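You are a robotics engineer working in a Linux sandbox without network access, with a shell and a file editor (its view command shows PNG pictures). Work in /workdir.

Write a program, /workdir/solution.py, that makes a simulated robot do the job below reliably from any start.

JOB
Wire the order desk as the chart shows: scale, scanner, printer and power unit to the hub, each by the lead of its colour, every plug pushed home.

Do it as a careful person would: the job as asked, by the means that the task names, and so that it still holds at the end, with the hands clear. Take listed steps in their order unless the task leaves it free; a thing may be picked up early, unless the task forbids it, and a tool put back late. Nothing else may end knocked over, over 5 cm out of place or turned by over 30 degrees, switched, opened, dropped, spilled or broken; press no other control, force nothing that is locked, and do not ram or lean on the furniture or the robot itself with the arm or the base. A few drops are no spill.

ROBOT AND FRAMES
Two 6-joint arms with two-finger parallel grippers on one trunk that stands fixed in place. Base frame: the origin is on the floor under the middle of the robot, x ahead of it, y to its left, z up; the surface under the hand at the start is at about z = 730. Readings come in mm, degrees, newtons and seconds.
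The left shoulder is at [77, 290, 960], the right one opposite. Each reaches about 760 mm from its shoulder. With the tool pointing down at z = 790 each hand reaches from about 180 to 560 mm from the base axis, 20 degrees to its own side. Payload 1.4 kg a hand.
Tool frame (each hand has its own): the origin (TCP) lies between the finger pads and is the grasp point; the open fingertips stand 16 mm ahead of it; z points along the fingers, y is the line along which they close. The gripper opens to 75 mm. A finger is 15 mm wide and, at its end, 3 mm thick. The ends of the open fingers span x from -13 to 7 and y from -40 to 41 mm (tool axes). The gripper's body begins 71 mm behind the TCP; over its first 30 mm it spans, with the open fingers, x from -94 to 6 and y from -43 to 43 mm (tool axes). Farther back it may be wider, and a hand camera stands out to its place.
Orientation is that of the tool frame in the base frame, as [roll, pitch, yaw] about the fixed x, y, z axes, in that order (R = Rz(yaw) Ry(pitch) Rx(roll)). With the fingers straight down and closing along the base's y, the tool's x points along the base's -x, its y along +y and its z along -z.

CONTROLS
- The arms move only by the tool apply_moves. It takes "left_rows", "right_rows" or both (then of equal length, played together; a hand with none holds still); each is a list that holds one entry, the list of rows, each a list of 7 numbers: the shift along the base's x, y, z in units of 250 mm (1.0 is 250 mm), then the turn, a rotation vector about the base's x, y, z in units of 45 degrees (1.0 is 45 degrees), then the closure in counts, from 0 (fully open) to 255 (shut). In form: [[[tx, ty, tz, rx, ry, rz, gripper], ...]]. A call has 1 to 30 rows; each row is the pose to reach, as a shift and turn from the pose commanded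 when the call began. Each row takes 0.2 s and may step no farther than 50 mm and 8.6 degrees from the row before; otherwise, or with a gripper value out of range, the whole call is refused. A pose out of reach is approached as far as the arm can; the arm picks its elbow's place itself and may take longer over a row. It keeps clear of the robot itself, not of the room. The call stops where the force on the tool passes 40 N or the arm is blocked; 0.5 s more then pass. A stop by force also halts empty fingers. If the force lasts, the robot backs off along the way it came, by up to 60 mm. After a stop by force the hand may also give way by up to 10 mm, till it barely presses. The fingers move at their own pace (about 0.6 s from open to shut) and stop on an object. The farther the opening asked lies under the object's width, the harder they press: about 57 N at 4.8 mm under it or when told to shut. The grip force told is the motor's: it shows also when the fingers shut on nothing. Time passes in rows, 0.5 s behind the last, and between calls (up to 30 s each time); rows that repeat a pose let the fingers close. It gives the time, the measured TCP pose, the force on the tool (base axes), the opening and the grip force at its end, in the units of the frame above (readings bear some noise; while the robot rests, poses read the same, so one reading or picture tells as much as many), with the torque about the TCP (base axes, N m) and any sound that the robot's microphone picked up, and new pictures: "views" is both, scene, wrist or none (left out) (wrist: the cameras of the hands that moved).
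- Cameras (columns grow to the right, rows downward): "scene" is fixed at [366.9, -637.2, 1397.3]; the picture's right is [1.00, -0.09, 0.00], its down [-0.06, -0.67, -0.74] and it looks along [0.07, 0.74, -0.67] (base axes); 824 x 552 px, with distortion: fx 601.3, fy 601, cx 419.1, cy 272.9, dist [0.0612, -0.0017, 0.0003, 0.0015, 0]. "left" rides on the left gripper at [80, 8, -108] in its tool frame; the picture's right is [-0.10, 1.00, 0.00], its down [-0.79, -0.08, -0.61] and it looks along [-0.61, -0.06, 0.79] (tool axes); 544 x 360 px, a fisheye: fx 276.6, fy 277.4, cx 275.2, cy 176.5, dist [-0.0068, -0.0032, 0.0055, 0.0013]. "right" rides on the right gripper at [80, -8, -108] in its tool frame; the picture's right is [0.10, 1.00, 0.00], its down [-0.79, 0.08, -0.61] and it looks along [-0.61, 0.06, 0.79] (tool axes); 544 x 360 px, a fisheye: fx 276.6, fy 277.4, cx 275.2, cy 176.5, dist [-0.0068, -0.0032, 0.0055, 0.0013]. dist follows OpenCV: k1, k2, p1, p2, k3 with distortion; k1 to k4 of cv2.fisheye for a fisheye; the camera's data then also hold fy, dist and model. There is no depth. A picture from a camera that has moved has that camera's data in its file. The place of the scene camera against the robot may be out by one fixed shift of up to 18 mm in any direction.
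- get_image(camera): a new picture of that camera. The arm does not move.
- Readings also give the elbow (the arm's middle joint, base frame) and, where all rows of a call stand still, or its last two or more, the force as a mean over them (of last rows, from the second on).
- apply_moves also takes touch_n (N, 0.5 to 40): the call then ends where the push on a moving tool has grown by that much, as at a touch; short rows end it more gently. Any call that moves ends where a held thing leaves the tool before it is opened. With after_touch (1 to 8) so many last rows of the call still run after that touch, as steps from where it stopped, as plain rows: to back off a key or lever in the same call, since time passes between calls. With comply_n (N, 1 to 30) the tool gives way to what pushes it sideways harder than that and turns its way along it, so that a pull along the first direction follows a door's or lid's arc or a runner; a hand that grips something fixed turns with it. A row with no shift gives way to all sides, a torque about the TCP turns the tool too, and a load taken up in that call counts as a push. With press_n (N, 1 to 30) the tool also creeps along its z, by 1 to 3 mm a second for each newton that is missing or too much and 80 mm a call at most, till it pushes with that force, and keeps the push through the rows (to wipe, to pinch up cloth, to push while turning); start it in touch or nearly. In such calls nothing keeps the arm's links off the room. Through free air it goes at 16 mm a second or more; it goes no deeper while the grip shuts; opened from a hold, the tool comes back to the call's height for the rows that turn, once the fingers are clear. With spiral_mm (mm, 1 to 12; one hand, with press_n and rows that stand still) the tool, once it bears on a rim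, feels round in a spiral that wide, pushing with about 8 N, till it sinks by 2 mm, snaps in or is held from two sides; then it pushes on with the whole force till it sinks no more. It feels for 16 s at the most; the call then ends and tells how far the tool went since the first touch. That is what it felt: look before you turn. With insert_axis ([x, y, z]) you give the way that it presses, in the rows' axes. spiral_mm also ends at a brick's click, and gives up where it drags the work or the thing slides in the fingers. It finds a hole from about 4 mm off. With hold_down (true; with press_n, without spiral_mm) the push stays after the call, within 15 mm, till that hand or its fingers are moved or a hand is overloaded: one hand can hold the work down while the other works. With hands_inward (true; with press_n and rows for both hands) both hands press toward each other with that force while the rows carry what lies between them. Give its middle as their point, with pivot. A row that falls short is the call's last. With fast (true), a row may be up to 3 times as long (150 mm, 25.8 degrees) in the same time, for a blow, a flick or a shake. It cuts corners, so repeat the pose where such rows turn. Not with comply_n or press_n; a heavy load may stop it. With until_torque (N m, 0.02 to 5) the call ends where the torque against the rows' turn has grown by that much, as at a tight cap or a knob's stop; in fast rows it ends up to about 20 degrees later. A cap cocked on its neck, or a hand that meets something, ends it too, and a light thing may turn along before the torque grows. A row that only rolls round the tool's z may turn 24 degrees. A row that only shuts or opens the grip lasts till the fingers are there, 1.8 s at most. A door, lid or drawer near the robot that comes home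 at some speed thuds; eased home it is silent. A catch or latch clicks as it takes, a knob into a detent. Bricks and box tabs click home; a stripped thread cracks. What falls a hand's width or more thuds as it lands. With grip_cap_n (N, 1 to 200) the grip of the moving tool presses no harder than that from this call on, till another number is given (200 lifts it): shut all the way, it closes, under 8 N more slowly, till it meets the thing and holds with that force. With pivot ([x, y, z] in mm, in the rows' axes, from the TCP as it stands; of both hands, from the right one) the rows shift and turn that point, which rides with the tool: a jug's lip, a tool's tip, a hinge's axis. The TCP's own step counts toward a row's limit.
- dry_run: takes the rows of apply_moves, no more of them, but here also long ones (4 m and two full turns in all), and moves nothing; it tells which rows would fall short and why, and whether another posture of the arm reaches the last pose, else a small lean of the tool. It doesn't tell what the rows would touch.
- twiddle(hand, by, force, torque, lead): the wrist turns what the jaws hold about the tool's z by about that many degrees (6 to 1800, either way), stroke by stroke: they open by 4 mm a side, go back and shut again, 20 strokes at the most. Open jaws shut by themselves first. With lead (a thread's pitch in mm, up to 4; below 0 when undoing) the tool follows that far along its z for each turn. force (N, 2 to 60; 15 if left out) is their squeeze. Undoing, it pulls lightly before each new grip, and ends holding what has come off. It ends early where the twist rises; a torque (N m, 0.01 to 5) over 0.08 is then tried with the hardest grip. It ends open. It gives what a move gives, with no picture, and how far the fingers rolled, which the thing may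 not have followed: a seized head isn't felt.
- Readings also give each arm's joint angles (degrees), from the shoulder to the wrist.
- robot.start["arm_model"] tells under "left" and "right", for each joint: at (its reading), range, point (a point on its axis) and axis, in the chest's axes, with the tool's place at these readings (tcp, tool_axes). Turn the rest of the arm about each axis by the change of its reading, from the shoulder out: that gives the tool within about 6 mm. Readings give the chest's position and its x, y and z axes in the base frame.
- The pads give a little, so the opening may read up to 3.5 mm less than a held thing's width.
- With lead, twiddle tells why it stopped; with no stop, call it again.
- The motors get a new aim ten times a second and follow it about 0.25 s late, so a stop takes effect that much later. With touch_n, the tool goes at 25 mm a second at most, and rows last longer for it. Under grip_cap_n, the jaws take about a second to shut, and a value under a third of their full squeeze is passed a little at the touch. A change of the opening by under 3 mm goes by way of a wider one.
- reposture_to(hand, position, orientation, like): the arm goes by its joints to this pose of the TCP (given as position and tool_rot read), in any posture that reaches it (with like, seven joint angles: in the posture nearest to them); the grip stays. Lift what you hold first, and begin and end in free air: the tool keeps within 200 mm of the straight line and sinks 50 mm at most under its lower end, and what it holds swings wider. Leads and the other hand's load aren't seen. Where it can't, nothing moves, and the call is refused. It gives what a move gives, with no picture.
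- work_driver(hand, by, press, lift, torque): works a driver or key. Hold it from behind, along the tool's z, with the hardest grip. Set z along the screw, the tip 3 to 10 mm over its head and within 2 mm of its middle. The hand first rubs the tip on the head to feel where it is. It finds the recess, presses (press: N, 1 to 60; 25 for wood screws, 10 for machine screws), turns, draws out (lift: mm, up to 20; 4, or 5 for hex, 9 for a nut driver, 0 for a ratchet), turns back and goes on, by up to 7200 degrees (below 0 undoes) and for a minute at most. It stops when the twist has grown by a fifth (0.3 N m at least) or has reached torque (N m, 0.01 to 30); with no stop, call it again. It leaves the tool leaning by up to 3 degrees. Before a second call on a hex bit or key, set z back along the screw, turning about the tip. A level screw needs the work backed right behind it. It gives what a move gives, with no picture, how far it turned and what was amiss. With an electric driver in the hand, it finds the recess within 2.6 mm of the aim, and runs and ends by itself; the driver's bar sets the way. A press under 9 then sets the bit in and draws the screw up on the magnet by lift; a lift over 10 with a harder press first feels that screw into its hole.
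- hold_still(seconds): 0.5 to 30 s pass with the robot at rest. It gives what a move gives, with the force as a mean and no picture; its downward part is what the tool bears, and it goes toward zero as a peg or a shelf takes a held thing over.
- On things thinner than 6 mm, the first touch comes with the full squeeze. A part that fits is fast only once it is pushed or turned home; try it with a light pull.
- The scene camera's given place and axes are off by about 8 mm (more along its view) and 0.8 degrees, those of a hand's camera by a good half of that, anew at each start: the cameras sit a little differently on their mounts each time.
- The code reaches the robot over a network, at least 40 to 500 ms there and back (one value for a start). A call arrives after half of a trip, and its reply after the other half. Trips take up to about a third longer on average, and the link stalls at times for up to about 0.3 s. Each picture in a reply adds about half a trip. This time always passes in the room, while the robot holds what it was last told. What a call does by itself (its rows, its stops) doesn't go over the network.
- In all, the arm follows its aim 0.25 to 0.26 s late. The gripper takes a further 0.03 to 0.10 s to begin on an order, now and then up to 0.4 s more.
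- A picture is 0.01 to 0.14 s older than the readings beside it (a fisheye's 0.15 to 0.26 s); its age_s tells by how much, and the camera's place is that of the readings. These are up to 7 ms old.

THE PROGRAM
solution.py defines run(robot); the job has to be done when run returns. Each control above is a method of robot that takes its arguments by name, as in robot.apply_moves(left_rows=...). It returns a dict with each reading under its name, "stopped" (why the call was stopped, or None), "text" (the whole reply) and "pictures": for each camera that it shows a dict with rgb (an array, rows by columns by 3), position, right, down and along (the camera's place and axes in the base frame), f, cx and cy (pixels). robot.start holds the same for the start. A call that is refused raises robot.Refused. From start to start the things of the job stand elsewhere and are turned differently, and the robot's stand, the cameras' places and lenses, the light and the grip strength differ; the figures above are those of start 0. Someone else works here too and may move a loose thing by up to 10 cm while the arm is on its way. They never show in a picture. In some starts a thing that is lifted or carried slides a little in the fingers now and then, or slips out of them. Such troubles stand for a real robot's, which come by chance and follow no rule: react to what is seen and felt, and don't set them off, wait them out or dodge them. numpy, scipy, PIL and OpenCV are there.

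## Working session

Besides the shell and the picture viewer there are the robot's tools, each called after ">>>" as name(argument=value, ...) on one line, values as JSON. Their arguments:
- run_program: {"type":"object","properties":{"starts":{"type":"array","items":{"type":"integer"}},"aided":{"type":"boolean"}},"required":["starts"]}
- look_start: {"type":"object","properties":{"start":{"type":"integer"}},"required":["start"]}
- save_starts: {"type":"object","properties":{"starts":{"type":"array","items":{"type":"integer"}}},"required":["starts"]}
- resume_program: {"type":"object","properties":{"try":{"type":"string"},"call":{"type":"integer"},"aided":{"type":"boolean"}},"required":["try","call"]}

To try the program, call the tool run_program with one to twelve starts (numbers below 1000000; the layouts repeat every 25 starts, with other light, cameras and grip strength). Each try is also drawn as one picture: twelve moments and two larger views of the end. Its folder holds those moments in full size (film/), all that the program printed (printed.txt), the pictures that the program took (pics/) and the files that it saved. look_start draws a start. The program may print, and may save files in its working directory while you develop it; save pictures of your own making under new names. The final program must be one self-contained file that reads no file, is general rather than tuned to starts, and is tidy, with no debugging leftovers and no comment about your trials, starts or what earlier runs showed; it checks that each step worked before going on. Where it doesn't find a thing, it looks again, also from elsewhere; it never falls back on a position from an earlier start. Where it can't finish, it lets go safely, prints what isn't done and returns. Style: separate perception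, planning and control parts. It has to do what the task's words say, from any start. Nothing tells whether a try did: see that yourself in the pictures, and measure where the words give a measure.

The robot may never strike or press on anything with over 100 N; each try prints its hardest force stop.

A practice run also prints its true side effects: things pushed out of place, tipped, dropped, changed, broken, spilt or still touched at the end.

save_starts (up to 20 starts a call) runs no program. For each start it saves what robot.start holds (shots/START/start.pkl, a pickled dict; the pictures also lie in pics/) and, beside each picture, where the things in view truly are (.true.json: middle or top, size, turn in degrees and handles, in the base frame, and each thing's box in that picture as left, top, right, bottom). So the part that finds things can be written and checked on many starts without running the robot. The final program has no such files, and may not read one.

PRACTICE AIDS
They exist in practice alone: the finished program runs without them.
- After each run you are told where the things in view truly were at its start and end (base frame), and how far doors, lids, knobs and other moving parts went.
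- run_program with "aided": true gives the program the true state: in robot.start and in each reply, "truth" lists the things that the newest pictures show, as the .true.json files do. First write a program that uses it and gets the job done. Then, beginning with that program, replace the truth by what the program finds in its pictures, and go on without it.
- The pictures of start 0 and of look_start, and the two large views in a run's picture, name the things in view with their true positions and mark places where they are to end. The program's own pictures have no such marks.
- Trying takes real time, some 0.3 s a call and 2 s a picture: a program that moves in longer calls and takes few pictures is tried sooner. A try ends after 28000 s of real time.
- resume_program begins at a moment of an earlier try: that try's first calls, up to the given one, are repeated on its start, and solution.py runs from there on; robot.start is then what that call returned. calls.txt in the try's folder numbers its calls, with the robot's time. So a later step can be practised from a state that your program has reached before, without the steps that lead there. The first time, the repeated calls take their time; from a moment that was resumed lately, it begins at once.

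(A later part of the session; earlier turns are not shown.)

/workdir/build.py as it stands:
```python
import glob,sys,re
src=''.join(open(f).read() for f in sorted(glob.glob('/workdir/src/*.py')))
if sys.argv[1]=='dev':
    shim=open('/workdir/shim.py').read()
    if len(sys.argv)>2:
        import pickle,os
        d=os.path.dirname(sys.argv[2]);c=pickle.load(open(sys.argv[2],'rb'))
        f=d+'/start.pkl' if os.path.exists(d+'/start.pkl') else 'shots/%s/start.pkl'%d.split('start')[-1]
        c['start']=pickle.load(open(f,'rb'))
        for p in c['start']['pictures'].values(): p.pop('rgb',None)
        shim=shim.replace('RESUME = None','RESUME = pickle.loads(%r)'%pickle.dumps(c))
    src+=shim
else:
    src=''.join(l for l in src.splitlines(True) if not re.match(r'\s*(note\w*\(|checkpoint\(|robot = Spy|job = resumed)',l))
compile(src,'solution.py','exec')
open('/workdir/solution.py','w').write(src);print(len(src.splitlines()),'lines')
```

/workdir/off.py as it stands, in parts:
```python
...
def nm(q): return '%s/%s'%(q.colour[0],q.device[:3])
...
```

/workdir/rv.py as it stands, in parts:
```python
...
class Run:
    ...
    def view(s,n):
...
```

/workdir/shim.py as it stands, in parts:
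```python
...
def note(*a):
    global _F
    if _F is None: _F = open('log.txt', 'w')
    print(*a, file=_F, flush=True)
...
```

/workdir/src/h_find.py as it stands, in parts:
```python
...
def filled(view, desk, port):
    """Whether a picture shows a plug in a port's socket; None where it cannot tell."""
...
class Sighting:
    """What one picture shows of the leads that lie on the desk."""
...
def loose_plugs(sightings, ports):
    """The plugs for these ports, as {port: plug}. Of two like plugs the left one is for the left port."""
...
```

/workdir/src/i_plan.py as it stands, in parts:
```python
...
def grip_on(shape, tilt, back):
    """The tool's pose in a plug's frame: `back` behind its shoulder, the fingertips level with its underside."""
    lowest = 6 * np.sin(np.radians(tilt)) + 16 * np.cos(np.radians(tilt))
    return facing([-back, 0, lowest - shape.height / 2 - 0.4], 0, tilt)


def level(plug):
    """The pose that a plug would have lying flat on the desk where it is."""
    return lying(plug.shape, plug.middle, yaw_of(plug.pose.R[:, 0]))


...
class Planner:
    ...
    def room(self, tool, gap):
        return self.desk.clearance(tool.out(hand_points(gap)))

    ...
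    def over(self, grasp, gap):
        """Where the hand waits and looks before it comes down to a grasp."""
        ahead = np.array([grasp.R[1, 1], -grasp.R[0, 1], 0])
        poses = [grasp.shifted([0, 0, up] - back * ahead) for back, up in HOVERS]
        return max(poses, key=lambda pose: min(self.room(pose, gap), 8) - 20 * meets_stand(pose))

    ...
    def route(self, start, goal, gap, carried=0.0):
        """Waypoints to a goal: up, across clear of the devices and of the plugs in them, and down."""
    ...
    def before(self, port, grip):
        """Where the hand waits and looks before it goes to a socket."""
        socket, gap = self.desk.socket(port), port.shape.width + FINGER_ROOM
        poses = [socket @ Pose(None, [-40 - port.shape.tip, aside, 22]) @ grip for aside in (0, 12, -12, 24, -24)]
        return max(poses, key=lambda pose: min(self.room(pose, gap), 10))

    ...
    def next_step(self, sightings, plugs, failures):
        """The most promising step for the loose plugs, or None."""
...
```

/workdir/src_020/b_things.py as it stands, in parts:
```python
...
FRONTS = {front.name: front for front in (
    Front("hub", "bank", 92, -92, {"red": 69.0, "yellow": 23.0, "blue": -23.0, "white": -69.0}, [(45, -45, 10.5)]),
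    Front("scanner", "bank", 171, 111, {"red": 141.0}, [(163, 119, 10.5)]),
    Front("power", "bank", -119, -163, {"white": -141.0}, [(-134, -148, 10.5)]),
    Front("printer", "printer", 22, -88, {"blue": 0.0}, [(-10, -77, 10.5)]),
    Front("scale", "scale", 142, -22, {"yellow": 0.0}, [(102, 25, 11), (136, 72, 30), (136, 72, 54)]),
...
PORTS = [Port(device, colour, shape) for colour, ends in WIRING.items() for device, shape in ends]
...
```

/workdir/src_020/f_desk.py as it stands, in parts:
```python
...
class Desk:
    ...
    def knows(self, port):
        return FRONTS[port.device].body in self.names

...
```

>>> run_program(starts=[26,27,28,30,31,32,33,34,36,37,38,40], aided=true)

```text
start 26: the program crashed; ended at 9 s after 8 calls; force stops 0; side effects: none; picture: runs/021_start26/film.png
truly, at the start (base frame, mm): red lead middle [307.0, -57.0, 736.0]; red plug middle [405.0, -50.0, 736.0], turned -109.0 degrees; red plug middle [374.0, -120.0, 735.0], turned -107.0 degrees; yellow lead middle [244.0, 230.0, 732.0]; yellow plug middle [342.0, 317.0, 734.0], turned -91.0 degrees; yellow plug middle [341.0, 141.0, 735.0], turned -91.0 degrees; blue lead middle [266.0, -309.0, 732.0]; blue plug middle [378.0, -381.0, 736.0], turned -82.0 degrees; blue plug middle [352.0, -207.0, 736.0], turned -82.0 degrees; white lead middle [310.0, -58.0, 733.0]; white plug middle [407.0, -84.0, 736.0], turned -87.0 degrees; white plug middle [384.0, -12.0, 736.0], turned -83.0 degrees; postal scale middle [576.0, 231.0, 768.0], turned -91.0 degrees; slip printer middle [563.0, -307.0, 794.0], turned -84.0 degrees
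truly, at the end (base frame, mm): red lead middle [307.0, -57.0, 736.0]; red plug middle [405.0, -50.0, 736.0], turned -109.0 degrees; red plug middle [374.0, -120.0, 735.0], turned -107.0 degrees; yellow lead middle [244.0, 230.0, 732.0]; yellow plug middle [342.0, 317.0, 734.0], turned -91.0 degrees; yellow plug middle [341.0, 141.0, 735.0], turned -91.0 degrees; blue lead middle [266.0, -309.0, 732.0]; blue plug middle [378.0, -381.0, 736.0], turned -82.0 degrees; blue plug middle [352.0, -207.0, 736.0], turned -82.0 degrees; white lead middle [310.0, -58.0, 733.0]; white plug middle [407.0, -84.0, 736.0], turned -87.0 degrees; white plug middle [384.0, -12.0, 736.0], turned -83.0 degrees; postal scale middle [576.0, 231.0, 768.0], turned -91.0 degrees; slip printer middle [563.0, -307.0, 794.0], turned -84.0 degrees
Traceback (most recent call last):
  File "solution.py", line 2065, in run
    job.run()
    ~~~~~~~^^
  File "solution.py", line 2047, in run
    idle = 0 if self.advance() else idle + 1
                ~~~~~~~~~~~~^^
  File "solution.py", line 2021, in advance
    self.survey()
    ~~~~~~~~~~~^^
  File "solution.py", line 1975, in survey
    view = self.worker.look_from(station)
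  File "solution.py", line 1715, in look_from
    self.travel(hand, facing([max(point[0], 290), *point[1:]], station.yaw, station.tilt))
    ~~~~~~~~~~~^^^^^^^^^^^^^^^^^^^^^^^^^^^^^^^^^^^^^^^^^^^^^^^^^^^^^^^^^^^^^^^^^^^^^^^^^^^
  File "solution.py", line 1700, in travel
    stopped = other.sign * other.target.p[1] < aside - 50 and self.park(other, aside)
                                                              ~~~~~~~~~^^^^^^^^^^^^^^
  File "solution.py", line 1694, in park
    return hand.move(*self.planner.route(hand.target, goal, hand.gap))
                      ~~~~~~~~~~~~~~~~~~^^^^^^^^^^^^^^^^^^^^^^^^^^^^^
  File "solution.py", line 1285, in route
    return [rise] * (self.room(rise, gap) > 8) + [*ends, goal]
           ~~~~~~~^~~~~~~~~~~~~~~~~~~~~~~~~~~~
TypeError: can't multiply sequence by non-int of type 'numpy.bool'

start 27: the program crashed; ended at 4 s after 4 calls; force stops 0; side effects: none; picture: runs/021_start27/film.png
truly, at the start (base frame, mm): red lead middle [310.0, -3.0, 733.0]; red plug middle [404.0, -24.0, 736.0], turned -125.0 degrees; red plug middle [361.0, -82.0, 735.0], turned -125.0 degrees; yellow lead middle [275.0, 203.0, 732.0]; yellow plug middle [396.0, 254.0, 734.0], turned -109.0 degrees; yellow plug middle [338.0, 87.0, 735.0], turned -109.0 degrees; blue lead middle [253.0, -359.0, 732.0]; blue plug middle [363.0, -434.0, 736.0], turned -83.0 degrees; blue plug middle [341.0, -259.0, 736.0], turned -83.0 degrees; white lead middle [285.0, -198.0, 733.0]; white plug middle [377.0, -216.0, 736.0], turned -78.0 degrees; white plug middle [363.0, -146.0, 736.0], turned -78.0 degrees; slip printer middle [545.0, -360.0, 794.0], turned -91.0 degrees; postal scale middle [591.0, 190.0, 768.0], turned -89.0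 degrees
truly, at the end (base frame, mm): red lead middle [310.0, -3.0, 733.0]; red plug middle [404.0, -24.0, 736.0], turned -125.0 degrees; red plug middle [361.0, -82.0, 735.0], turned -125.0 degrees; yellow lead middle [275.0, 203.0, 732.0]; yellow plug middle [396.0, 254.0, 734.0], turned -109.0 degrees; yellow plug middle [338.0, 87.0, 735.0], turned -109.0 degrees; blue lead middle [253.0, -359.0, 732.0]; blue plug middle [363.0, -434.0, 736.0], turned -83.0 degrees; blue plug middle [341.0, -259.0, 736.0], turned -83.0 degrees; white lead middle [285.0, -198.0, 733.0]; white plug middle [377.0, -216.0, 736.0], turned -78.0 degrees; white plug middle [363.0, -146.0, 736.0], turned -78.0 degrees; postal scale middle [591.0, 190.0, 768.0], turned -89.0 degrees; slip printer middle [545.0, -360.0, 794.0], turned -91.0 degrees
Traceback (most recent call last):
  File "solution.py", line 2065, in run
    job.run()
    ~~~~~~~^^
  File "solution.py", line 2047, in run
    idle = 0 if self.advance() else idle + 1
                ~~~~~~~~~~~~^^
  File "solution.py", line 2021, in advance
    self.survey()
    ~~~~~~~~~~~^^
  File "solution.py", line 1975, in survey
    view = self.worker.look_from(station)
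  File "solution.py", line 1715, in look_from
    self.travel(hand, facing([max(point[0], 290), *point[1:]], station.yaw, station.tilt))
    ~~~~~~~~~~~^^^^^^^^^^^^^^^^^^^^^^^^^^^^^^^^^^^^^^^^^^^^^^^^^^^^^^^^^^^^^^^^^^^^^^^^^^^
  File "solution.py", line 1700, in travel
    stopped = other.sign * other.target.p[1] < aside - 50 and self.park(other, aside)
                                                              ~~~~~~~~~^^^^^^^^^^^^^^
  File "solution.py", line 1694, in park
    return hand.move(*self.planner.route(hand.target, goal, hand.gap))
                      ~~~~~~~~~~~~~~~~~~^^^^^^^^^^^^^^^^^^^^^^^^^^^^^
  File "solution.py", line 1285, in route
    return [rise] * (self.room(rise, gap) > 8) + [*ends, goal]
           ~~~~~~~^~~~~~~~~~~~~~~~~~~~~~~~~~~~
TypeError: can't multiply sequence by non-int of type 'numpy.bool'

start 28: the program crashed; ended at 5 s after 4 calls; force stops 0; side effects: none; picture: runs/021_start28/film.png
truly, at the start (base frame, mm): red lead middle [408.0, 231.0, 734.0]; red plug middle [461.0, 312.0, 736.0], turned -54.0 degrees; red plug middle [501.0, 244.0, 735.0], turned -59.0 degrees; yellow lead middle [407.0, 350.0, 732.0]; yellow plug middle [457.0, 470.0, 734.0], turned -65.0 degrees; yellow plug middle [534.0, 312.0, 735.0], turned -64.0 degrees; blue lead middle [344.0, -190.0, 732.0]; blue plug middle [450.0, -272.0, 736.0], turned -87.0 degrees; blue plug middle [439.0, -96.0, 736.0], turned -87.0 degrees; white lead middle [390.0, -19.0, 733.0]; white plug middle [473.0, -63.0, 736.0], turned -95.0 degrees; white plug middle [480.0, 9.0, 736.0], turned -95.0 degrees; postal scale middle [675.0, 377.0, 768.0], turned -87.0 degrees
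truly, at the end (base frame, mm): red lead middle [408.0, 231.0, 734.0]; red plug middle [461.0, 312.0, 736.0], turned -54.0 degrees; red plug middle [501.0, 244.0, 735.0], turned -59.0 degrees; yellow lead middle [407.0, 350.0, 732.0]; yellow plug middle [457.0, 470.0, 734.0], turned -65.0 degrees; yellow plug middle [534.0, 312.0, 735.0], turned -64.0 degrees; blue lead middle [344.0, -190.0, 732.0]; blue plug middle [450.0, -272.0, 736.0], turned -87.0 degrees; blue plug middle [439.0, -96.0, 736.0], turned -87.0 degrees; white lead middle [390.0, -19.0, 733.0]; white plug middle [473.0, -63.0, 736.0], turned -95.0 degrees; white plug middle [480.0, 9.0, 736.0], turned -95.0 degrees; slip printer middle [654.0, -187.0, 794.0], turned -105.0 degrees
Traceback (most recent call last):
  File "solution.py", line 2065, in run
    job.run()
    ~~~~~~~^^
  File "solution.py", line 2047, in run
    idle = 0 if self.advance() else idle + 1
                ~~~~~~~~~~~~^^
  File "solution.py", line 2021, in advance
    self.survey()
    ~~~~~~~~~~~^^
  File "solution.py", line 1975, in survey
    view = self.worker.look_from(station)
  File "solution.py", line 1715, in look_from
    self.travel(hand, facing([max(point[0], 290), *point[1:]], station.yaw, station.tilt))
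    ~~~~~~~~~~~^^^^^^^^^^^^^^^^^^^^^^^^^^^^^^^^^^^^^^^^^^^^^^^^^^^^^^^^^^^^^^^^^^^^^^^^^^^
  File "solution.py", line 1705, in travel
    stopped = hand.move(*self.planner.route(hand.target, goal, hand.gap, carried), pace=pace, rest=1)
                         ~~~~~~~~~~~~~~~~~~^^^^^^^^^^^^^^^^^^^^^^^^^^^^^^^^^^^^^^
  File "solution.py", line 1285, in route
    return [rise] * (self.room(rise, gap) > 8) + [*ends, goal]
           ~~~~~~~^~~~~~~~~~~~~~~~~~~~~~~~~~~~
TypeError: can't multiply sequence by non-int of type 'numpy.bool'

start 30: the program crashed; ended at 5 s after 4 calls; force stops 0; side effects: none; picture: runs/021_start30/film.png
truly, at the start (base frame, mm): red lead middle [329.0, 176.0, 733.0]; red plug middle [412.0, 224.0, 736.0], turned -82.0 degrees; red plug middle [420.0, 152.0, 735.0], turned -82.0 degrees; yellow lead middle [327.0, 325.0, 732.0]; yellow plug middle [394.0, 438.0, 734.0], turned -73.0 degrees; yellow plug middle [447.0, 271.0, 735.0], turned -73.0 degrees; blue lead middle [322.0, -173.0, 732.0]; blue plug middle [448.0, -218.0, 736.0], turned -68.0 degrees; blue plug middle [384.0, -59.0, 736.0], turned -73.0 degrees; white lead middle [402.0, 3.0, 733.0]; white plug middle [481.0, -49.0, 736.0], turned -102.0 degrees; white plug middle [494.0, 22.0, 736.0], turned -100.0 degrees; postal scale middle [671.0, 379.0, 768.0], turned -87.0 degrees; slip printer middle [631.0, -186.0, 794.0], turned -107.0 degrees
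truly, at the end (base frame, mm): red lead middle [329.0, 176.0, 733.0]; red plug middle [412.0, 224.0, 736.0], turned -82.0 degrees; red plug middle [420.0, 152.0, 735.0], turned -82.0 degrees; yellow lead middle [327.0, 325.0, 732.0]; yellow plug middle [394.0, 438.0, 734.0], turned -73.0 degrees; yellow plug middle [447.0, 271.0, 735.0], turned -73.0 degrees; blue lead middle [322.0, -173.0, 732.0]; blue plug middle [448.0, -218.0, 736.0], turned -68.0 degrees; blue plug middle [384.0, -59.0, 736.0], turned -73.0 degrees; white lead middle [402.0, 3.0, 733.0]; white plug middle [481.0, -49.0, 736.0], turned -102.0 degrees; white plug middle [494.0, 22.0, 736.0], turned -100.0 degrees; slip printer middle [631.0, -186.0, 794.0], turned -107.0 degrees
Traceback (most recent call last):
  File "solution.py", line 2065, in run
    job.run()
    ~~~~~~~^^
  File "solution.py", line 2047, in run
    idle = 0 if self.advance() else idle + 1
                ~~~~~~~~~~~~^^
  File "solution.py", line 2021, in advance
    self.survey()
    ~~~~~~~~~~~^^
  File "solution.py", line 1975, in survey
    view = self.worker.look_from(station)
  File "solution.py", line 1715, in look_from
    self.travel(hand, facing([max(point[0], 290), *point[1:]], station.yaw, station.tilt))
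    ~~~~~~~~~~~^^^^^^^^^^^^^^^^^^^^^^^^^^^^^^^^^^^^^^^^^^^^^^^^^^^^^^^^^^^^^^^^^^^^^^^^^^^
  File "solution.py", line 1705, in travel
    stopped = hand.move(*self.planner.route(hand.target, goal, hand.gap, carried), pace=pace, rest=1)
                         ~~~~~~~~~~~~~~~~~~^^^^^^^^^^^^^^^^^^^^^^^^^^^^^^^^^^^^^^
  File "solution.py", line 1285, in route
    return [rise] * (self.room(rise, gap) > 8) + [*ends, goal]
           ~~~~~~~^~~~~~~~~~~~~~~~~~~~~~~~~~~~
TypeError: can't multiply sequence by non-int of type 'numpy.bool'

start 31: the program crashed; ended at 4 s after 4 calls; force stops 0; side effects: none; picture: runs/021_start31/film.png
truly, at the start (base frame, mm): red lead middle [300.0, -64.0, 733.0]; red plug middle [381.0, -14.0, 736.0], turned -80.0 degrees; red plug middle [391.0, -85.0, 735.0], turned -80.0 degrees; yellow lead middle [309.0, 114.0, 732.0]; yellow plug middle [383.0, 223.0, 734.0], turned -77.0 degrees; yellow plug middle [425.0, 52.0, 735.0], turned -76.0 degrees; blue lead middle [265.0, -302.0, 732.0]; blue plug middle [333.0, -416.0, 736.0], turned -108.0 degrees; blue plug middle [388.0, -249.0, 736.0], turned -108.0 degrees; white lead middle [270.0, -165.0, 733.0]; white plug middle [357.0, -202.0, 736.0], turned -90.0 degrees; white plug middle [357.0, -130.0, 736.0], turned -90.0 degrees; slip printer middle [567.0, -372.0, 794.0], turned -98.0 degrees; postal scale middle [558.0, 176.0, 768.0], turned -90.0 degrees
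truly, at the end (base frame, mm): red lead middle [300.0, -64.0, 733.0]; red plug middle [381.0, -14.0, 736.0], turned -80.0 degrees; red plug middle [391.0, -85.0, 735.0], turned -80.0 degrees; yellow lead middle [309.0, 114.0, 732.0]; yellow plug middle [383.0, 223.0, 734.0], turned -77.0 degrees; yellow plug middle [425.0, 52.0, 735.0], turned -76.0 degrees; blue lead middle [265.0, -302.0, 732.0]; blue plug middle [333.0, -416.0, 736.0], turned -108.0 degrees; blue plug middle [388.0, -249.0, 736.0], turned -108.0 degrees; white lead middle [270.0, -165.0, 733.0]; white plug middle [357.0, -202.0, 736.0], turned -90.0 degrees; white plug middle [357.0, -130.0, 736.0], turned -90.0 degrees; postal scale middle [558.0, 176.0, 768.0], turned -90.0 degrees; slip printer middle [567.0, -372.0, 794.0], turned -98.0 degrees
Traceback (most recent call last):
  File "solution.py", line 2065, in run
    job.run()
    ~~~~~~~^^
  File "solution.py", line 2047, in run
    idle = 0 if self.advance() else idle + 1
                ~~~~~~~~~~~~^^
  File "solution.py", line 2021, in advance
    self.survey()
    ~~~~~~~~~~~^^
  File "solution.py", line 1975, in survey
    view = self.worker.look_from(station)
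  File "solution.py", line 1715, in look_from
    self.travel(hand, facing([max(point[0], 290), *point[1:]], station.yaw, station.tilt))
    ~~~~~~~~~~~^^^^^^^^^^^^^^^^^^^^^^^^^^^^^^^^^^^^^^^^^^^^^^^^^^^^^^^^^^^^^^^^^^^^^^^^^^^
  File "solution.py", line 1700, in travel
    stopped = other.sign * other.target.p[1] < aside - 50 and self.park(other, aside)
                                                              ~~~~~~~~~^^^^^^^^^^^^^^
  File "solution.py", line 1694, in park
    return hand.move(*self.planner.route(hand.target, goal, hand.gap))
                      ~~~~~~~~~~~~~~~~~~^^^^^^^^^^^^^^^^^^^^^^^^^^^^^
  File "solution.py", line 1285, in route
    return [rise] * (self.room(rise, gap) > 8) + [*ends, goal]
           ~~~~~~~^~~~~~~~~~~~~~~~~~~~~~~~~~~~
TypeError: can't multiply sequence by non-int of type 'numpy.bool'

start 32: the program crashed; ended at 6 s after 4 calls; force stops 0; side effects: none; picture: runs/021_start32/film.png
truly, at the start (base frame, mm): red lead middle [325.0, 70.0, 733.0]; red plug middle [406.0, 119.0, 736.0], turned -81.0 degrees; red plug middle [416.0, 48.0, 735.0], turned -81.0 degrees; yellow lead middle [214.0, 81.0, 732.0]; yellow plug middle [288.0, 189.0, 734.0], turned -77.0 degrees; yellow plug middle [330.0, 18.0, 735.0], turned -77.0 degrees; blue lead middle [305.0, -373.0, 732.0]; blue plug middle [424.0, -433.0, 736.0], turned -75.0 degrees; blue plug middle [380.0, -263.0, 736.0], turned -75.0 degrees; white lead middle [332.0, -44.0, 733.0]; white plug middle [414.0, -89.0, 736.0], turned -96.0 degrees; white plug middle [422.0, -18.0, 736.0], turned -96.0 degrees; postal scale middle [563.0, 253.0, 768.0], turned -78.0 degrees; slip printer middle [568.0, -311.0, 794.0], turned -92.0 degrees
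truly, at the end (base frame, mm): red lead middle [325.0, 70.0, 733.0]; red plug middle [406.0, 119.0, 736.0], turned -81.0 degrees; red plug middle [416.0, 48.0, 735.0], turned -81.0 degrees; yellow lead middle [214.0, 81.0, 732.0]; yellow plug middle [288.0, 189.0, 734.0], turned -77.0 degrees; yellow plug middle [330.0, 18.0, 735.0], turned -77.0 degrees; blue lead middle [305.0, -373.0, 732.0]; blue plug middle [424.0, -433.0, 736.0], turned -75.0 degrees; blue plug middle [380.0, -263.0, 736.0], turned -75.0 degrees; white lead middle [332.0, -44.0, 733.0]; white plug middle [414.0, -89.0, 736.0], turned -96.0 degrees; white plug middle [422.0, -18.0, 736.0], turned -96.0 degrees; postal scale middle [563.0, 253.0, 768.0], turned -78.0 degrees; slip printer middle [568.0, -311.0, 794.0], turned -92.0 degrees
Traceback (most recent call last):
  File "solution.py", line 2065, in run
    job.run()
    ~~~~~~~^^
  File "solution.py", line 2047, in run
    idle = 0 if self.advance() else idle + 1
                ~~~~~~~~~~~~^^
  File "solution.py", line 2021, in advance
    self.survey()
    ~~~~~~~~~~~^^
  File "solution.py", line 1975, in survey
    view = self.worker.look_from(station)
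  File "solution.py", line 1715, in look_from
    self.travel(hand, facing([max(point[0], 290), *point[1:]], station.yaw, station.tilt))
    ~~~~~~~~~~~^^^^^^^^^^^^^^^^^^^^^^^^^^^^^^^^^^^^^^^^^^^^^^^^^^^^^^^^^^^^^^^^^^^^^^^^^^^
  File "solution.py", line 1700, in travel
    stopped = other.sign * other.target.p[1] < aside - 50 and self.park(other, aside)
                                                              ~~~~~~~~~^^^^^^^^^^^^^^
  File "solution.py", line 1694, in park
    return hand.move(*self.planner.route(hand.target, goal, hand.gap))
                      ~~~~~~~~~~~~~~~~~~^^^^^^^^^^^^^^^^^^^^^^^^^^^^^
  File "solution.py", line 1285, in route
    return [rise] * (self.room(rise, gap) > 8) + [*ends, goal]
           ~~~~~~~^~~~~~~~~~~~~~~~~~~~~~~~~~~~
TypeError: can't multiply sequence by non-int of type 'numpy.bool'

start 33: the program crashed; ended at 4 s after 4 calls; force stops 0; side effects: none; picture: runs/021_start33/film.png
truly, at the start (base frame, mm): red lead middle [295.0, 66.0, 733.0]; red plug middle [355.0, 141.0, 736.0], turned -61.0 degrees; red plug middle [388.0, 77.0, 735.0], turned -60.0 degrees; yellow lead middle [313.0, 287.0, 732.0]; yellow plug middle [402.0, 384.0, 734.0], turned -85.0 degrees; yellow plug middle [419.0, 209.0, 735.0], turned -85.0 degrees; blue lead middle [277.0, -255.0, 732.0]; blue plug middle [407.0, -283.0, 736.0], turned -61.0 degrees; blue plug middle [321.0, -129.0, 736.0], turned -61.0 degrees; white lead middle [335.0, -66.0, 733.0]; white plug middle [426.0, -87.0, 736.0], turned -80.0 degrees; white plug middle [414.0, -16.0, 736.0], turned -80.0 degrees; slip printer middle [587.0, -212.0, 794.0], turned -88.0 degrees; postal scale middle [566.0, 339.0, 768.0], turned -88.0 degrees
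truly, at the end (base frame, mm): red lead middle [295.0, 66.0, 733.0]; red plug middle [355.0, 141.0, 736.0], turned -61.0 degrees; red plug middle [388.0, 77.0, 735.0], turned -60.0 degrees; yellow lead middle [313.0, 287.0, 732.0]; yellow plug middle [402.0, 384.0, 734.0], turned -85.0 degrees; yellow plug middle [419.0, 209.0, 735.0], turned -85.0 degrees; blue lead middle [277.0, -255.0, 732.0]; blue plug middle [407.0, -283.0, 736.0], turned -61.0 degrees; blue plug middle [321.0, -129.0, 736.0], turned -61.0 degrees; white lead middle [335.0, -66.0, 733.0]; white plug middle [426.0, -87.0, 736.0], turned -80.0 degrees; white plug middle [414.0, -16.0, 736.0], turned -80.0 degrees; slip printer middle [587.0, -212.0, 794.0], turned -88.0 degrees; postal scale middle [566.0, 339.0, 768.0], turned -88.0 degrees
Traceback (most recent call last):
  File "solution.py", line 2065, in run
    job.run()
    ~~~~~~~^^
  File "solution.py", line 2047, in run
    idle = 0 if self.advance() else idle + 1
                ~~~~~~~~~~~~^^
  File "solution.py", line 2021, in advance
    self.survey()
    ~~~~~~~~~~~^^
  File "solution.py", line 1975, in survey
    view = self.worker.look_from(station)
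  File "solution.py", line 1715, in look_from
    self.travel(hand, facing([max(point[0], 290), *point[1:]], station.yaw, station.tilt))
    ~~~~~~~~~~~^^^^^^^^^^^^^^^^^^^^^^^^^^^^^^^^^^^^^^^^^^^^^^^^^^^^^^^^^^^^^^^^^^^^^^^^^^^
  File "solution.py", line 1705, in travel
    stopped = hand.move(*self.planner.route(hand.target, goal, hand.gap, carried), pace=pace, rest=1)
                         ~~~~~~~~~~~~~~~~~~^^^^^^^^^^^^^^^^^^^^^^^^^^^^^^^^^^^^^^
  File "solution.py", line 1285, in route
    return [rise] * (self.room(rise, gap) > 8) + [*ends, goal]
           ~~~~~~~^~~~~~~~~~~~~~~~~~~~~~~~~~~~
TypeError: can't multiply sequence by non-int of type 'numpy.bool'

start 34: the program crashed; ended at 5 s after 4 calls; force stops 0; side effects: none; picture: runs/021_start34/film.png
truly, at the start (base frame, mm): red lead middle [372.0, 10.0, 733.0]; red plug middle [452.0, 63.0, 736.0], turned -78.0 degrees; red plug middle [464.0, -7.0, 735.0], turned -78.0 degrees; yellow lead middle [272.0, 95.0, 733.0]; yellow plug middle [353.0, 197.0, 734.0], turned -81.0 degrees; yellow plug middle [384.0, 23.0, 736.0], turned -81.0 degrees; blue lead middle [370.0, -386.0, 732.0]; blue plug middle [502.0, -409.0, 736.0], turned -59.0 degrees; blue plug middle [410.0, -259.0, 736.0], turned -59.0 degrees; white lead middle [368.0, -100.0, 733.0]; white plug middle [455.0, -133.0, 736.0], turned -88.0 degrees; white plug middle [453.0, -61.0, 736.0], turned -88.0 degrees; postal scale middle [595.0, 224.0, 768.0], turned -90.0 degrees; slip printer middle [658.0, -308.0, 794.0], turned -84.0 degrees
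truly, at the end (base frame, mm): red lead middle [372.0, 10.0, 733.0]; red plug middle [452.0, 63.0, 736.0], turned -78.0 degrees; red plug middle [464.0, -7.0, 735.0], turned -78.0 degrees; yellow lead middle [272.0, 95.0, 733.0]; yellow plug middle [353.0, 197.0, 734.0], turned -81.0 degrees; yellow plug middle [384.0, 23.0, 736.0], turned -81.0 degrees; blue lead middle [370.0, -386.0, 732.0]; blue plug middle [502.0, -409.0, 736.0], turned -59.0 degrees; blue plug middle [410.0, -259.0, 736.0], turned -59.0 degrees; white lead middle [368.0, -100.0, 733.0]; white plug middle [455.0, -133.0, 736.0], turned -88.0 degrees; white plug middle [453.0, -61.0, 736.0], turned -88.0 degrees; postal scale middle [595.0, 224.0, 768.0], turned -90.0 degrees; slip printer middle [658.0, -308.0, 794.0], turned -84.0 degrees
Traceback (most recent call last):
  File "solution.py", line 2065, in run
    job.run()
    ~~~~~~~^^
  File "solution.py", line 2047, in run
    idle = 0 if self.advance() else idle + 1
                ~~~~~~~~~~~~^^
  File "solution.py", line 2021, in advance
    self.survey()
    ~~~~~~~~~~~^^
  File "solution.py", line 1975, in survey
    view = self.worker.look_from(station)
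  File "solution.py", line 1715, in look_from
    self.travel(hand, facing([max(point[0], 290), *point[1:]], station.yaw, station.tilt))
    ~~~~~~~~~~~^^^^^^^^^^^^^^^^^^^^^^^^^^^^^^^^^^^^^^^^^^^^^^^^^^^^^^^^^^^^^^^^^^^^^^^^^^^
  File "solution.py", line 1700, in travel
    stopped = other.sign * other.target.p[1] < aside - 50 and self.park(other, aside)
                                                              ~~~~~~~~~^^^^^^^^^^^^^^
  File "solution.py", line 1694, in park
    return hand.move(*self.planner.route(hand.target, goal, hand.gap))
                      ~~~~~~~~~~~~~~~~~~^^^^^^^^^^^^^^^^^^^^^^^^^^^^^
  File "solution.py", line 1285, in route
    return [rise] * (self.room(rise, gap) > 8) + [*ends, goal]
           ~~~~~~~^~~~~~~~~~~~~~~~~~~~~~~~~~~~
TypeError: can't multiply sequence by non-int of type 'numpy.bool'

start 36: the program crashed; ended at 10 s after 8 calls; force stops 0; side effects: none; picture: runs/021_start36/film.png
truly, at the start (base frame, mm): red lead middle [284.0, 51.0, 733.0]; red plug middle [375.0, 78.0, 736.0], turned -96.0 degrees; red plug middle [366.0, 6.0, 735.0], turned -96.0 degrees; yellow lead middle [327.0, 300.0, 732.0]; yellow plug middle [418.0, 395.0, 734.0], turned -86.0 degrees; yellow plug middle [432.0, 219.0, 735.0], turned -86.0 degrees; blue lead middle [243.0, -229.0, 733.0]; blue plug middle [352.0, -307.0, 736.0], turned -84.0 degrees; blue plug middle [333.0, -131.0, 736.0], turned -84.0 degrees; white lead middle [343.0, -134.0, 733.0]; white plug middle [437.0, -133.0, 736.0], turned -67.0 degrees; white plug middle [409.0, -67.0, 736.0], turned -67.0 degrees; slip printer middle [554.0, -268.0, 794.0], turned -101.0 degrees; postal scale middle [592.0, 306.0, 768.0], turned -74.0 degrees
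truly, at the end (base frame, mm): red lead middle [284.0, 51.0, 733.0]; red plug middle [375.0, 78.0, 736.0], turned -96.0 degrees; red plug middle [366.0, 6.0, 735.0], turned -96.0 degrees; yellow lead middle [327.0, 300.0, 732.0]; yellow plug middle [418.0, 395.0, 734.0], turned -86.0 degrees; yellow plug middle [432.0, 219.0, 735.0], turned -86.0 degrees; blue lead middle [243.0, -229.0, 733.0]; blue plug middle [352.0, -307.0, 736.0], turned -84.0 degrees; blue plug middle [333.0, -131.0, 736.0], turned -84.0 degrees; white lead middle [343.0, -134.0, 733.0]; white plug middle [437.0, -133.0, 736.0], turned -67.0 degrees; white plug middle [409.0, -67.0, 736.0], turned -67.0 degrees; slip printer middle [554.0, -268.0, 794.0], turned -101.0 degrees; postal scale middle [592.0, 306.0, 768.0], turned -74.0 degrees
Traceback (most recent call last):
  File "solution.py", line 2065, in run
    job.run()
    ~~~~~~~^^
  File "solution.py", line 2047, in run
    idle = 0 if self.advance() else idle + 1
                ~~~~~~~~~~~~^^
  File "solution.py", line 2021, in advance
    self.survey()
    ~~~~~~~~~~~^^
  File "solution.py", line 1975, in survey
    view = self.worker.look_from(station)
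  File "solution.py", line 1715, in look_from
    self.travel(hand, facing([max(point[0], 290), *point[1:]], station.yaw, station.tilt))
    ~~~~~~~~~~~^^^^^^^^^^^^^^^^^^^^^^^^^^^^^^^^^^^^^^^^^^^^^^^^^^^^^^^^^^^^^^^^^^^^^^^^^^^
  File "solution.py", line 1700, in travel
    stopped = other.sign * other.target.p[1] < aside - 50 and self.park(other, aside)
                                                              ~~~~~~~~~^^^^^^^^^^^^^^
  File "solution.py", line 1694, in park
    return hand.move(*self.planner.route(hand.target, goal, hand.gap))
                      ~~~~~~~~~~~~~~~~~~^^^^^^^^^^^^^^^^^^^^^^^^^^^^^
  File "solution.py", line 1285, in route
    return [rise] * (self.room(rise, gap) > 8) + [*ends, goal]
           ~~~~~~~^~~~~~~~~~~~~~~~~~~~~~~~~~~~
TypeError: can't multiply sequence by non-int of type 'numpy.bool'

start 37: the program crashed; ended at 10 s after 8 calls; force stops 0; side effects: none; picture: runs/021_start37/film.png
truly, at the start (base frame, mm): red lead middle [387.0, 130.0, 733.0]; red plug middle [483.0, 121.0, 736.0], turned -117.0 degrees; red plug middle [447.0, 58.0, 735.0], turned -117.0 degrees; yellow lead middle [344.0, 296.0, 732.0]; yellow plug middle [449.0, 374.0, 734.0], turned -96.0 degrees; yellow plug middle [433.0, 199.0, 735.0], turned -96.0 degrees; blue lead middle [373.0, -111.0, 732.0]; blue plug middle [470.0, -202.0, 736.0], turned -92.0 degrees; blue plug middle [475.0, -26.0, 736.0], turned -92.0 degrees; white lead middle [412.0, -102.0, 733.0]; white plug middle [492.0, -151.0, 736.0], turned -99.0 degrees; white plug middle [503.0, -80.0, 736.0], turned -99.0 degrees; postal scale middle [637.0, 340.0, 768.0], turned -84.0 degrees
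truly, at the end (base frame, mm): red lead middle [387.0, 130.0, 733.0]; red plug middle [483.0, 121.0, 736.0], turned -117.0 degrees; red plug middle [447.0, 58.0, 735.0], turned -117.0 degrees; yellow lead middle [344.0, 296.0, 732.0]; yellow plug middle [449.0, 374.0, 734.0], turned -96.0 degrees; yellow plug middle [433.0, 199.0, 735.0], turned -96.0 degrees; blue lead middle [373.0, -111.0, 732.0]; blue plug middle [470.0, -202.0, 736.0], turned -92.0 degrees; blue plug middle [475.0, -26.0, 736.0], turned -92.0 degrees; white lead middle [412.0, -102.0, 733.0]; white plug middle [492.0, -151.0, 736.0], turned -99.0 degrees; white plug middle [503.0, -80.0, 736.0], turned -99.0 degrees; slip printer middle [633.0, -203.0, 794.0], turned -88.0 degrees; postal scale middle [637.0, 340.0, 768.0], turned -84.0 degrees
Traceback (most recent call last):
  File "solution.py", line 2065, in run
    job.run()
    ~~~~~~~^^
  File "solution.py", line 2047, in run
    idle = 0 if self.advance() else idle + 1
                ~~~~~~~~~~~~^^
  File "solution.py", line 2021, in advance
    self.survey()
    ~~~~~~~~~~~^^
  File "solution.py", line 1975, in survey
    view = self.worker.look_from(station)
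  File "solution.py", line 1715, in look_from
    self.travel(hand, facing([max(point[0], 290), *point[1:]], station.yaw, station.tilt))
    ~~~~~~~~~~~^^^^^^^^^^^^^^^^^^^^^^^^^^^^^^^^^^^^^^^^^^^^^^^^^^^^^^^^^^^^^^^^^^^^^^^^^^^
  File "solution.py", line 1700, in travel
    stopped = other.sign * other.target.p[1] < aside - 50 and self.park(other, aside)
                                                              ~~~~~~~~~^^^^^^^^^^^^^^
  File "solution.py", line 1694, in park
    return hand.move(*self.planner.route(hand.target, goal, hand.gap))
                      ~~~~~~~~~~~~~~~~~~^^^^^^^^^^^^^^^^^^^^^^^^^^^^^
  File "solution.py", line 1285, in route
    return [rise] * (self.room(rise, gap) > 8) + [*ends, goal]
           ~~~~~~~^~~~~~~~~~~~~~~~~~~~~~~~~~~~
TypeError: can't multiply sequence by non-int of type 'numpy.bool'

start 38: the program crashed; ended at 5 s after 4 calls; force stops 0; side effects: none; picture: runs/021_start38/film.png
truly, at the start (base frame, mm): red lead middle [351.0, 13.0, 733.0]; red plug middle [430.0, 66.0, 736.0], turned -78.0 degrees; red plug middle [443.0, -5.0, 735.0], turned -78.0 degrees; yellow lead middle [232.0, 189.0, 732.0]; yellow plug middle [343.0, 259.0, 734.0], turned -100.0 degrees; yellow plug middle [314.0, 85.0, 735.0], turned -100.0 degrees; blue lead middle [318.0, -338.0, 732.0]; blue plug middle [419.0, -424.0, 736.0], turned -89.0 degrees; blue plug middle [417.0, -248.0, 736.0], turned -89.0 degrees; white lead middle [364.0, -146.0, 733.0]; white plug middle [458.0, -144.0, 736.0], turned -66.0 degrees; white plug middle [429.0, -78.0, 736.0], turned -66.0 degrees; slip printer middle [591.0, -318.0, 794.0], turned -94.0 degrees; postal scale middle [567.0, 246.0, 768.0], turned -70.0 degrees
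truly, at the end (base frame, mm): red lead middle [351.0, 13.0, 733.0]; red plug middle [430.0, 66.0, 736.0], turned -78.0 degrees; red plug middle [443.0, -5.0, 735.0], turned -78.0 degrees; yellow lead middle [232.0, 189.0, 732.0]; yellow plug middle [343.0, 259.0, 734.0], turned -100.0 degrees; yellow plug middle [314.0, 85.0, 735.0], turned -100.0 degrees; blue lead middle [318.0, -338.0, 732.0]; blue plug middle [419.0, -424.0, 736.0], turned -89.0 degrees; blue plug middle [417.0, -248.0, 736.0], turned -89.0 degrees; white lead middle [364.0, -146.0, 733.0]; white plug middle [458.0, -144.0, 736.0], turned -66.0 degrees; white plug middle [429.0, -78.0, 736.0], turned -66.0 degrees; postal scale middle [567.0, 246.0, 768.0], turned -70.0 degrees; slip printer middle [591.0, -318.0, 794.0], turned -94.0 degrees
Traceback (most recent call last):
  File "solution.py", line 2065, in run
    job.run()
    ~~~~~~~^^
  File "solution.py", line 2047, in run
    idle = 0 if self.advance() else idle + 1
                ~~~~~~~~~~~~^^
  File "solution.py", line 2021, in advance
    self.survey()
    ~~~~~~~~~~~^^
  File "solution.py", line 1975, in survey
    view = self.worker.look_from(station)
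  File "solution.py", line 1715, in look_from
    self.travel(hand, facing([max(point[0], 290), *point[1:]], station.yaw, station.tilt))
    ~~~~~~~~~~~^^^^^^^^^^^^^^^^^^^^^^^^^^^^^^^^^^^^^^^^^^^^^^^^^^^^^^^^^^^^^^^^^^^^^^^^^^^
  File "solution.py", line 1700, in travel
    stopped = other.sign * other.target.p[1] < aside - 50 and self.park(other, aside)
                                                              ~~~~~~~~~^^^^^^^^^^^^^^
  File "solution.py", line 1694, in park
    return hand.move(*self.planner.route(hand.target, goal, hand.gap))
                      ~~~~~~~~~~~~~~~~~~^^^^^^^^^^^^^^^^^^^^^^^^^^^^^
  File "solution.py", line 1285, in route
    return [rise] * (self.room(rise, gap) > 8) + [*ends, goal]
           ~~~~~~~^~~~~~~~~~~~~~~~~~~~~~~~~~~~
TypeError: can't multiply sequence by non-int of type 'numpy.bool'

start 40: the program crashed; ended at 10 s after 8 calls; force stops 0; side effects: none; picture: runs/021_start40/film.png
truly, at the start (base frame, mm): red lead middle [370.0, 97.0, 733.0]; red plug middle [470.0, 94.0, 736.0], turned -120.0 degrees; red plug middle [432.0, 33.0, 735.0], turned -120.0 degrees; yellow lead middle [304.0, 258.0, 732.0]; yellow plug middle [423.0, 313.0, 734.0], turned -107.0 degrees; yellow plug middle [372.0, 145.0, 735.0], turned -107.0 degrees; blue lead middle [339.0, -200.0, 732.0]; blue plug middle [399.0, -319.0, 736.0], turned -112.0 degrees; blue plug middle [465.0, -155.0, 736.0], turned -112.0 degrees; white lead middle [370.0, -40.0, 733.0]; white plug middle [438.0, -105.0, 736.0], turned -111.0 degrees; white plug middle [464.0, -38.0, 736.0], turned -111.0 degrees; slip printer middle [618.0, -260.0, 794.0], turned -93.0 degrees; postal scale middle [607.0, 272.0, 768.0], turned -90.0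 degrees
truly, at the end (base frame, mm): red lead middle [370.0, 97.0, 733.0]; red plug middle [470.0, 94.0, 736.0], turned -120.0 degrees; red plug middle [432.0, 33.0, 735.0], turned -120.0 degrees; yellow lead middle [304.0, 258.0, 732.0]; yellow plug middle [423.0, 313.0, 734.0], turned -107.0 degrees; yellow plug middle [372.0, 145.0, 735.0], turned -107.0 degrees; blue lead middle [339.0, -200.0, 732.0]; blue plug middle [399.0, -319.0, 736.0], turned -112.0 degrees; blue plug middle [465.0, -155.0, 736.0], turned -112.0 degrees; white lead middle [370.0, -40.0, 733.0]; white plug middle [438.0, -105.0, 736.0], turned -111.0 degrees; white plug middle [464.0, -38.0, 736.0], turned -111.0 degrees; postal scale middle [607.0, 272.0, 768.0], turned -90.0 degrees; slip printer middle [618.0, -260.0, 794.0], turned -93.0 degrees
Traceback (most recent call last):
  File "solution.py", line 2065, in run
    job.run()
    ~~~~~~~^^
  File "solution.py", line 2047, in run
    idle = 0 if self.advance() else idle + 1
                ~~~~~~~~~~~~^^
  File "solution.py", line 2021, in advance
    self.survey()
    ~~~~~~~~~~~^^
  File "solution.py", line 1975, in survey
    view = self.worker.look_from(station)
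  File "solution.py", line 1715, in look_from
    self.travel(hand, facing([max(point[0], 290), *point[1:]], station.yaw, station.tilt))
    ~~~~~~~~~~~^^^^^^^^^^^^^^^^^^^^^^^^^^^^^^^^^^^^^^^^^^^^^^^^^^^^^^^^^^^^^^^^^^^^^^^^^^^
  File "solution.py", line 1700, in travel
    stopped = other.sign * other.target.p[1] < aside - 50 and self.park(other, aside)
                                                              ~~~~~~~~~^^^^^^^^^^^^^^
  File "solution.py", line 1694, in park
    return hand.move(*self.planner.route(hand.target, goal, hand.gap))
                      ~~~~~~~~~~~~~~~~~~^^^^^^^^^^^^^^^^^^^^^^^^^^^^^
  File "solution.py", line 1285, in route
    return [rise] * (self.room(rise, gap) > 8) + [*ends, goal]
           ~~~~~~~^~~~~~~~~~~~~~~~~~~~~~~~~~~~
TypeError: can't multiply sequence by non-int of type 'numpy.bool'
```

```bash
cd /workdir && python - <<'EOF'
I='src/i_plan.py'
s=open(I).read()
s=s.replace("        return [rise] * (self.room(rise, gap) > 8) + [*ends, goal]\n","        return [rise, *ends, goal] if self.room(rise, gap) > 8 else [*ends, goal]\n")
open(I,'w').write(s)
EOF
cat > ed.py <<'EOF'
K='/workdir/src/k_hand.py';I='/workdir/src/i_plan.py';J='/workdir/src/l_job.py';H='/workdir/src/h_find.py';G='/workdir/src/g_plugs.py';F='/workdir/src/f_desk.py';B='/workdir/src/b_things.py'
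def sub(f,a,b):
    s=open(f).read(); assert s.count(a)==1,(f,a,s.count(a))
    open(f,'w').write(s.replace(a,b))
def cut(f,a,b,new):
    s=open(f).read(); assert s.count(a)==1,(f,a,s.count(a)); i=s.index(a); j=s.index(b,i) if b else len(s)
    open(f,'w').write(s[:i]+new+s[j:])
EOF
cat > /tmp/t2.py <<'EOF'
exec(open('/workdir/off.py').read())
import time
r=Run('017_start3')
ns=[l['n'] for l in r.looks]
S=[]
for n in ns[2:7]:
    v=r.view(n);v.good={k:9 for k in FRONTS};D=v.desk
    print(n,[filled(v,D,p) for p in PORTS if D.knows(p)])
    S.append(Sighting(v,D))
P=Planner(D,LK);pl=loose_plugs(S,PORTS);t=time.time();st_=P.next_step(S,pl,Counter());print(st_.kind,nm(st_.port),st_.cost,time.time()-t)
for port,plug in pl.items():
    g=level(plug)@grip_on(plug.shape,42,23);t=time.time()
    print(nm(port),[w.p.round() for w in P.route(P.over(g,28),P.before(port,grip_on(plug.shape,42,23)),16,40)],round(time.time()-t,2))
EOF
python /tmp/t2.py; python build.py dev
```

```text
6 [False, False, None, None, None, None]
8 [None, None, None, None, None, None, None]
10 [None, None, False, None, None, None, False]
12 [None, None, None, None, None, None, None, None]
14 [None, None, None, None, None, None, None, None]
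plug w/pow 3.2829594015379255 1.031263828277588
r/sca [array([450., 302., 810.]), array([450., 302., 810.]), array([459., 239., 810.]), array([459., 239., 802.])] 0.01
r/hub [array([461., 223., 810.]), array([461., 223., 810.]), array([461., 167., 810.]), array([463., 167., 803.])] 0.01
w/hub [array([467.,   9., 810.]), array([467.,   9., 810.]), array([462.,  29., 810.]), array([462.,  29., 802.])] 0.01
w/pow [array([461., -63., 810.]), array([461., -63., 810.]), array([462., -43., 810.]), array([462., -43., 802.])] 0.01
y/sca [array([448., 464., 810.]), array([448., 464., 810.]), array([518., 328., 810.]), array([518., 328., 803.])] 0.01
y/hub [array([511., 310., 810.]), array([466., 310., 810.]), array([463., 121., 810.]), array([463., 121., 803.])] 0.04
b/hub [array([424., -98., 810.]), array([424., -98., 810.]), array([459.,  75., 810.]), array([459.,  75., 802.])] 0.01
b/pri [array([ 434., -274.,  810.]), array([ 434., -274.,  810.]), array([ 505., -101.,  810.]), array([ 505., -101.,  802.])] 0.01
2157 lines
```

```bash
cd /workdir && cat >> shim.py <<'EOF'
_run = run
def run(robot):
    import traceback, sys, io
    out, sys.stdout = sys.stdout, io.StringIO()
    try: _run(robot)
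    except SystemExit: print('CUT')
    except Exception: note('END CRASH', traceback.format_exc()); print('CRASH')
    text, sys.stdout = sys.stdout.getvalue().splitlines(), out
    print(len([l for l in text if l.startswith('Setback')]), 'setbacks;', ' '.join(l for l in text if not l.startswith('Setback'))[:120])
EOF
python build.py dev
```

```text
2166 lines
```

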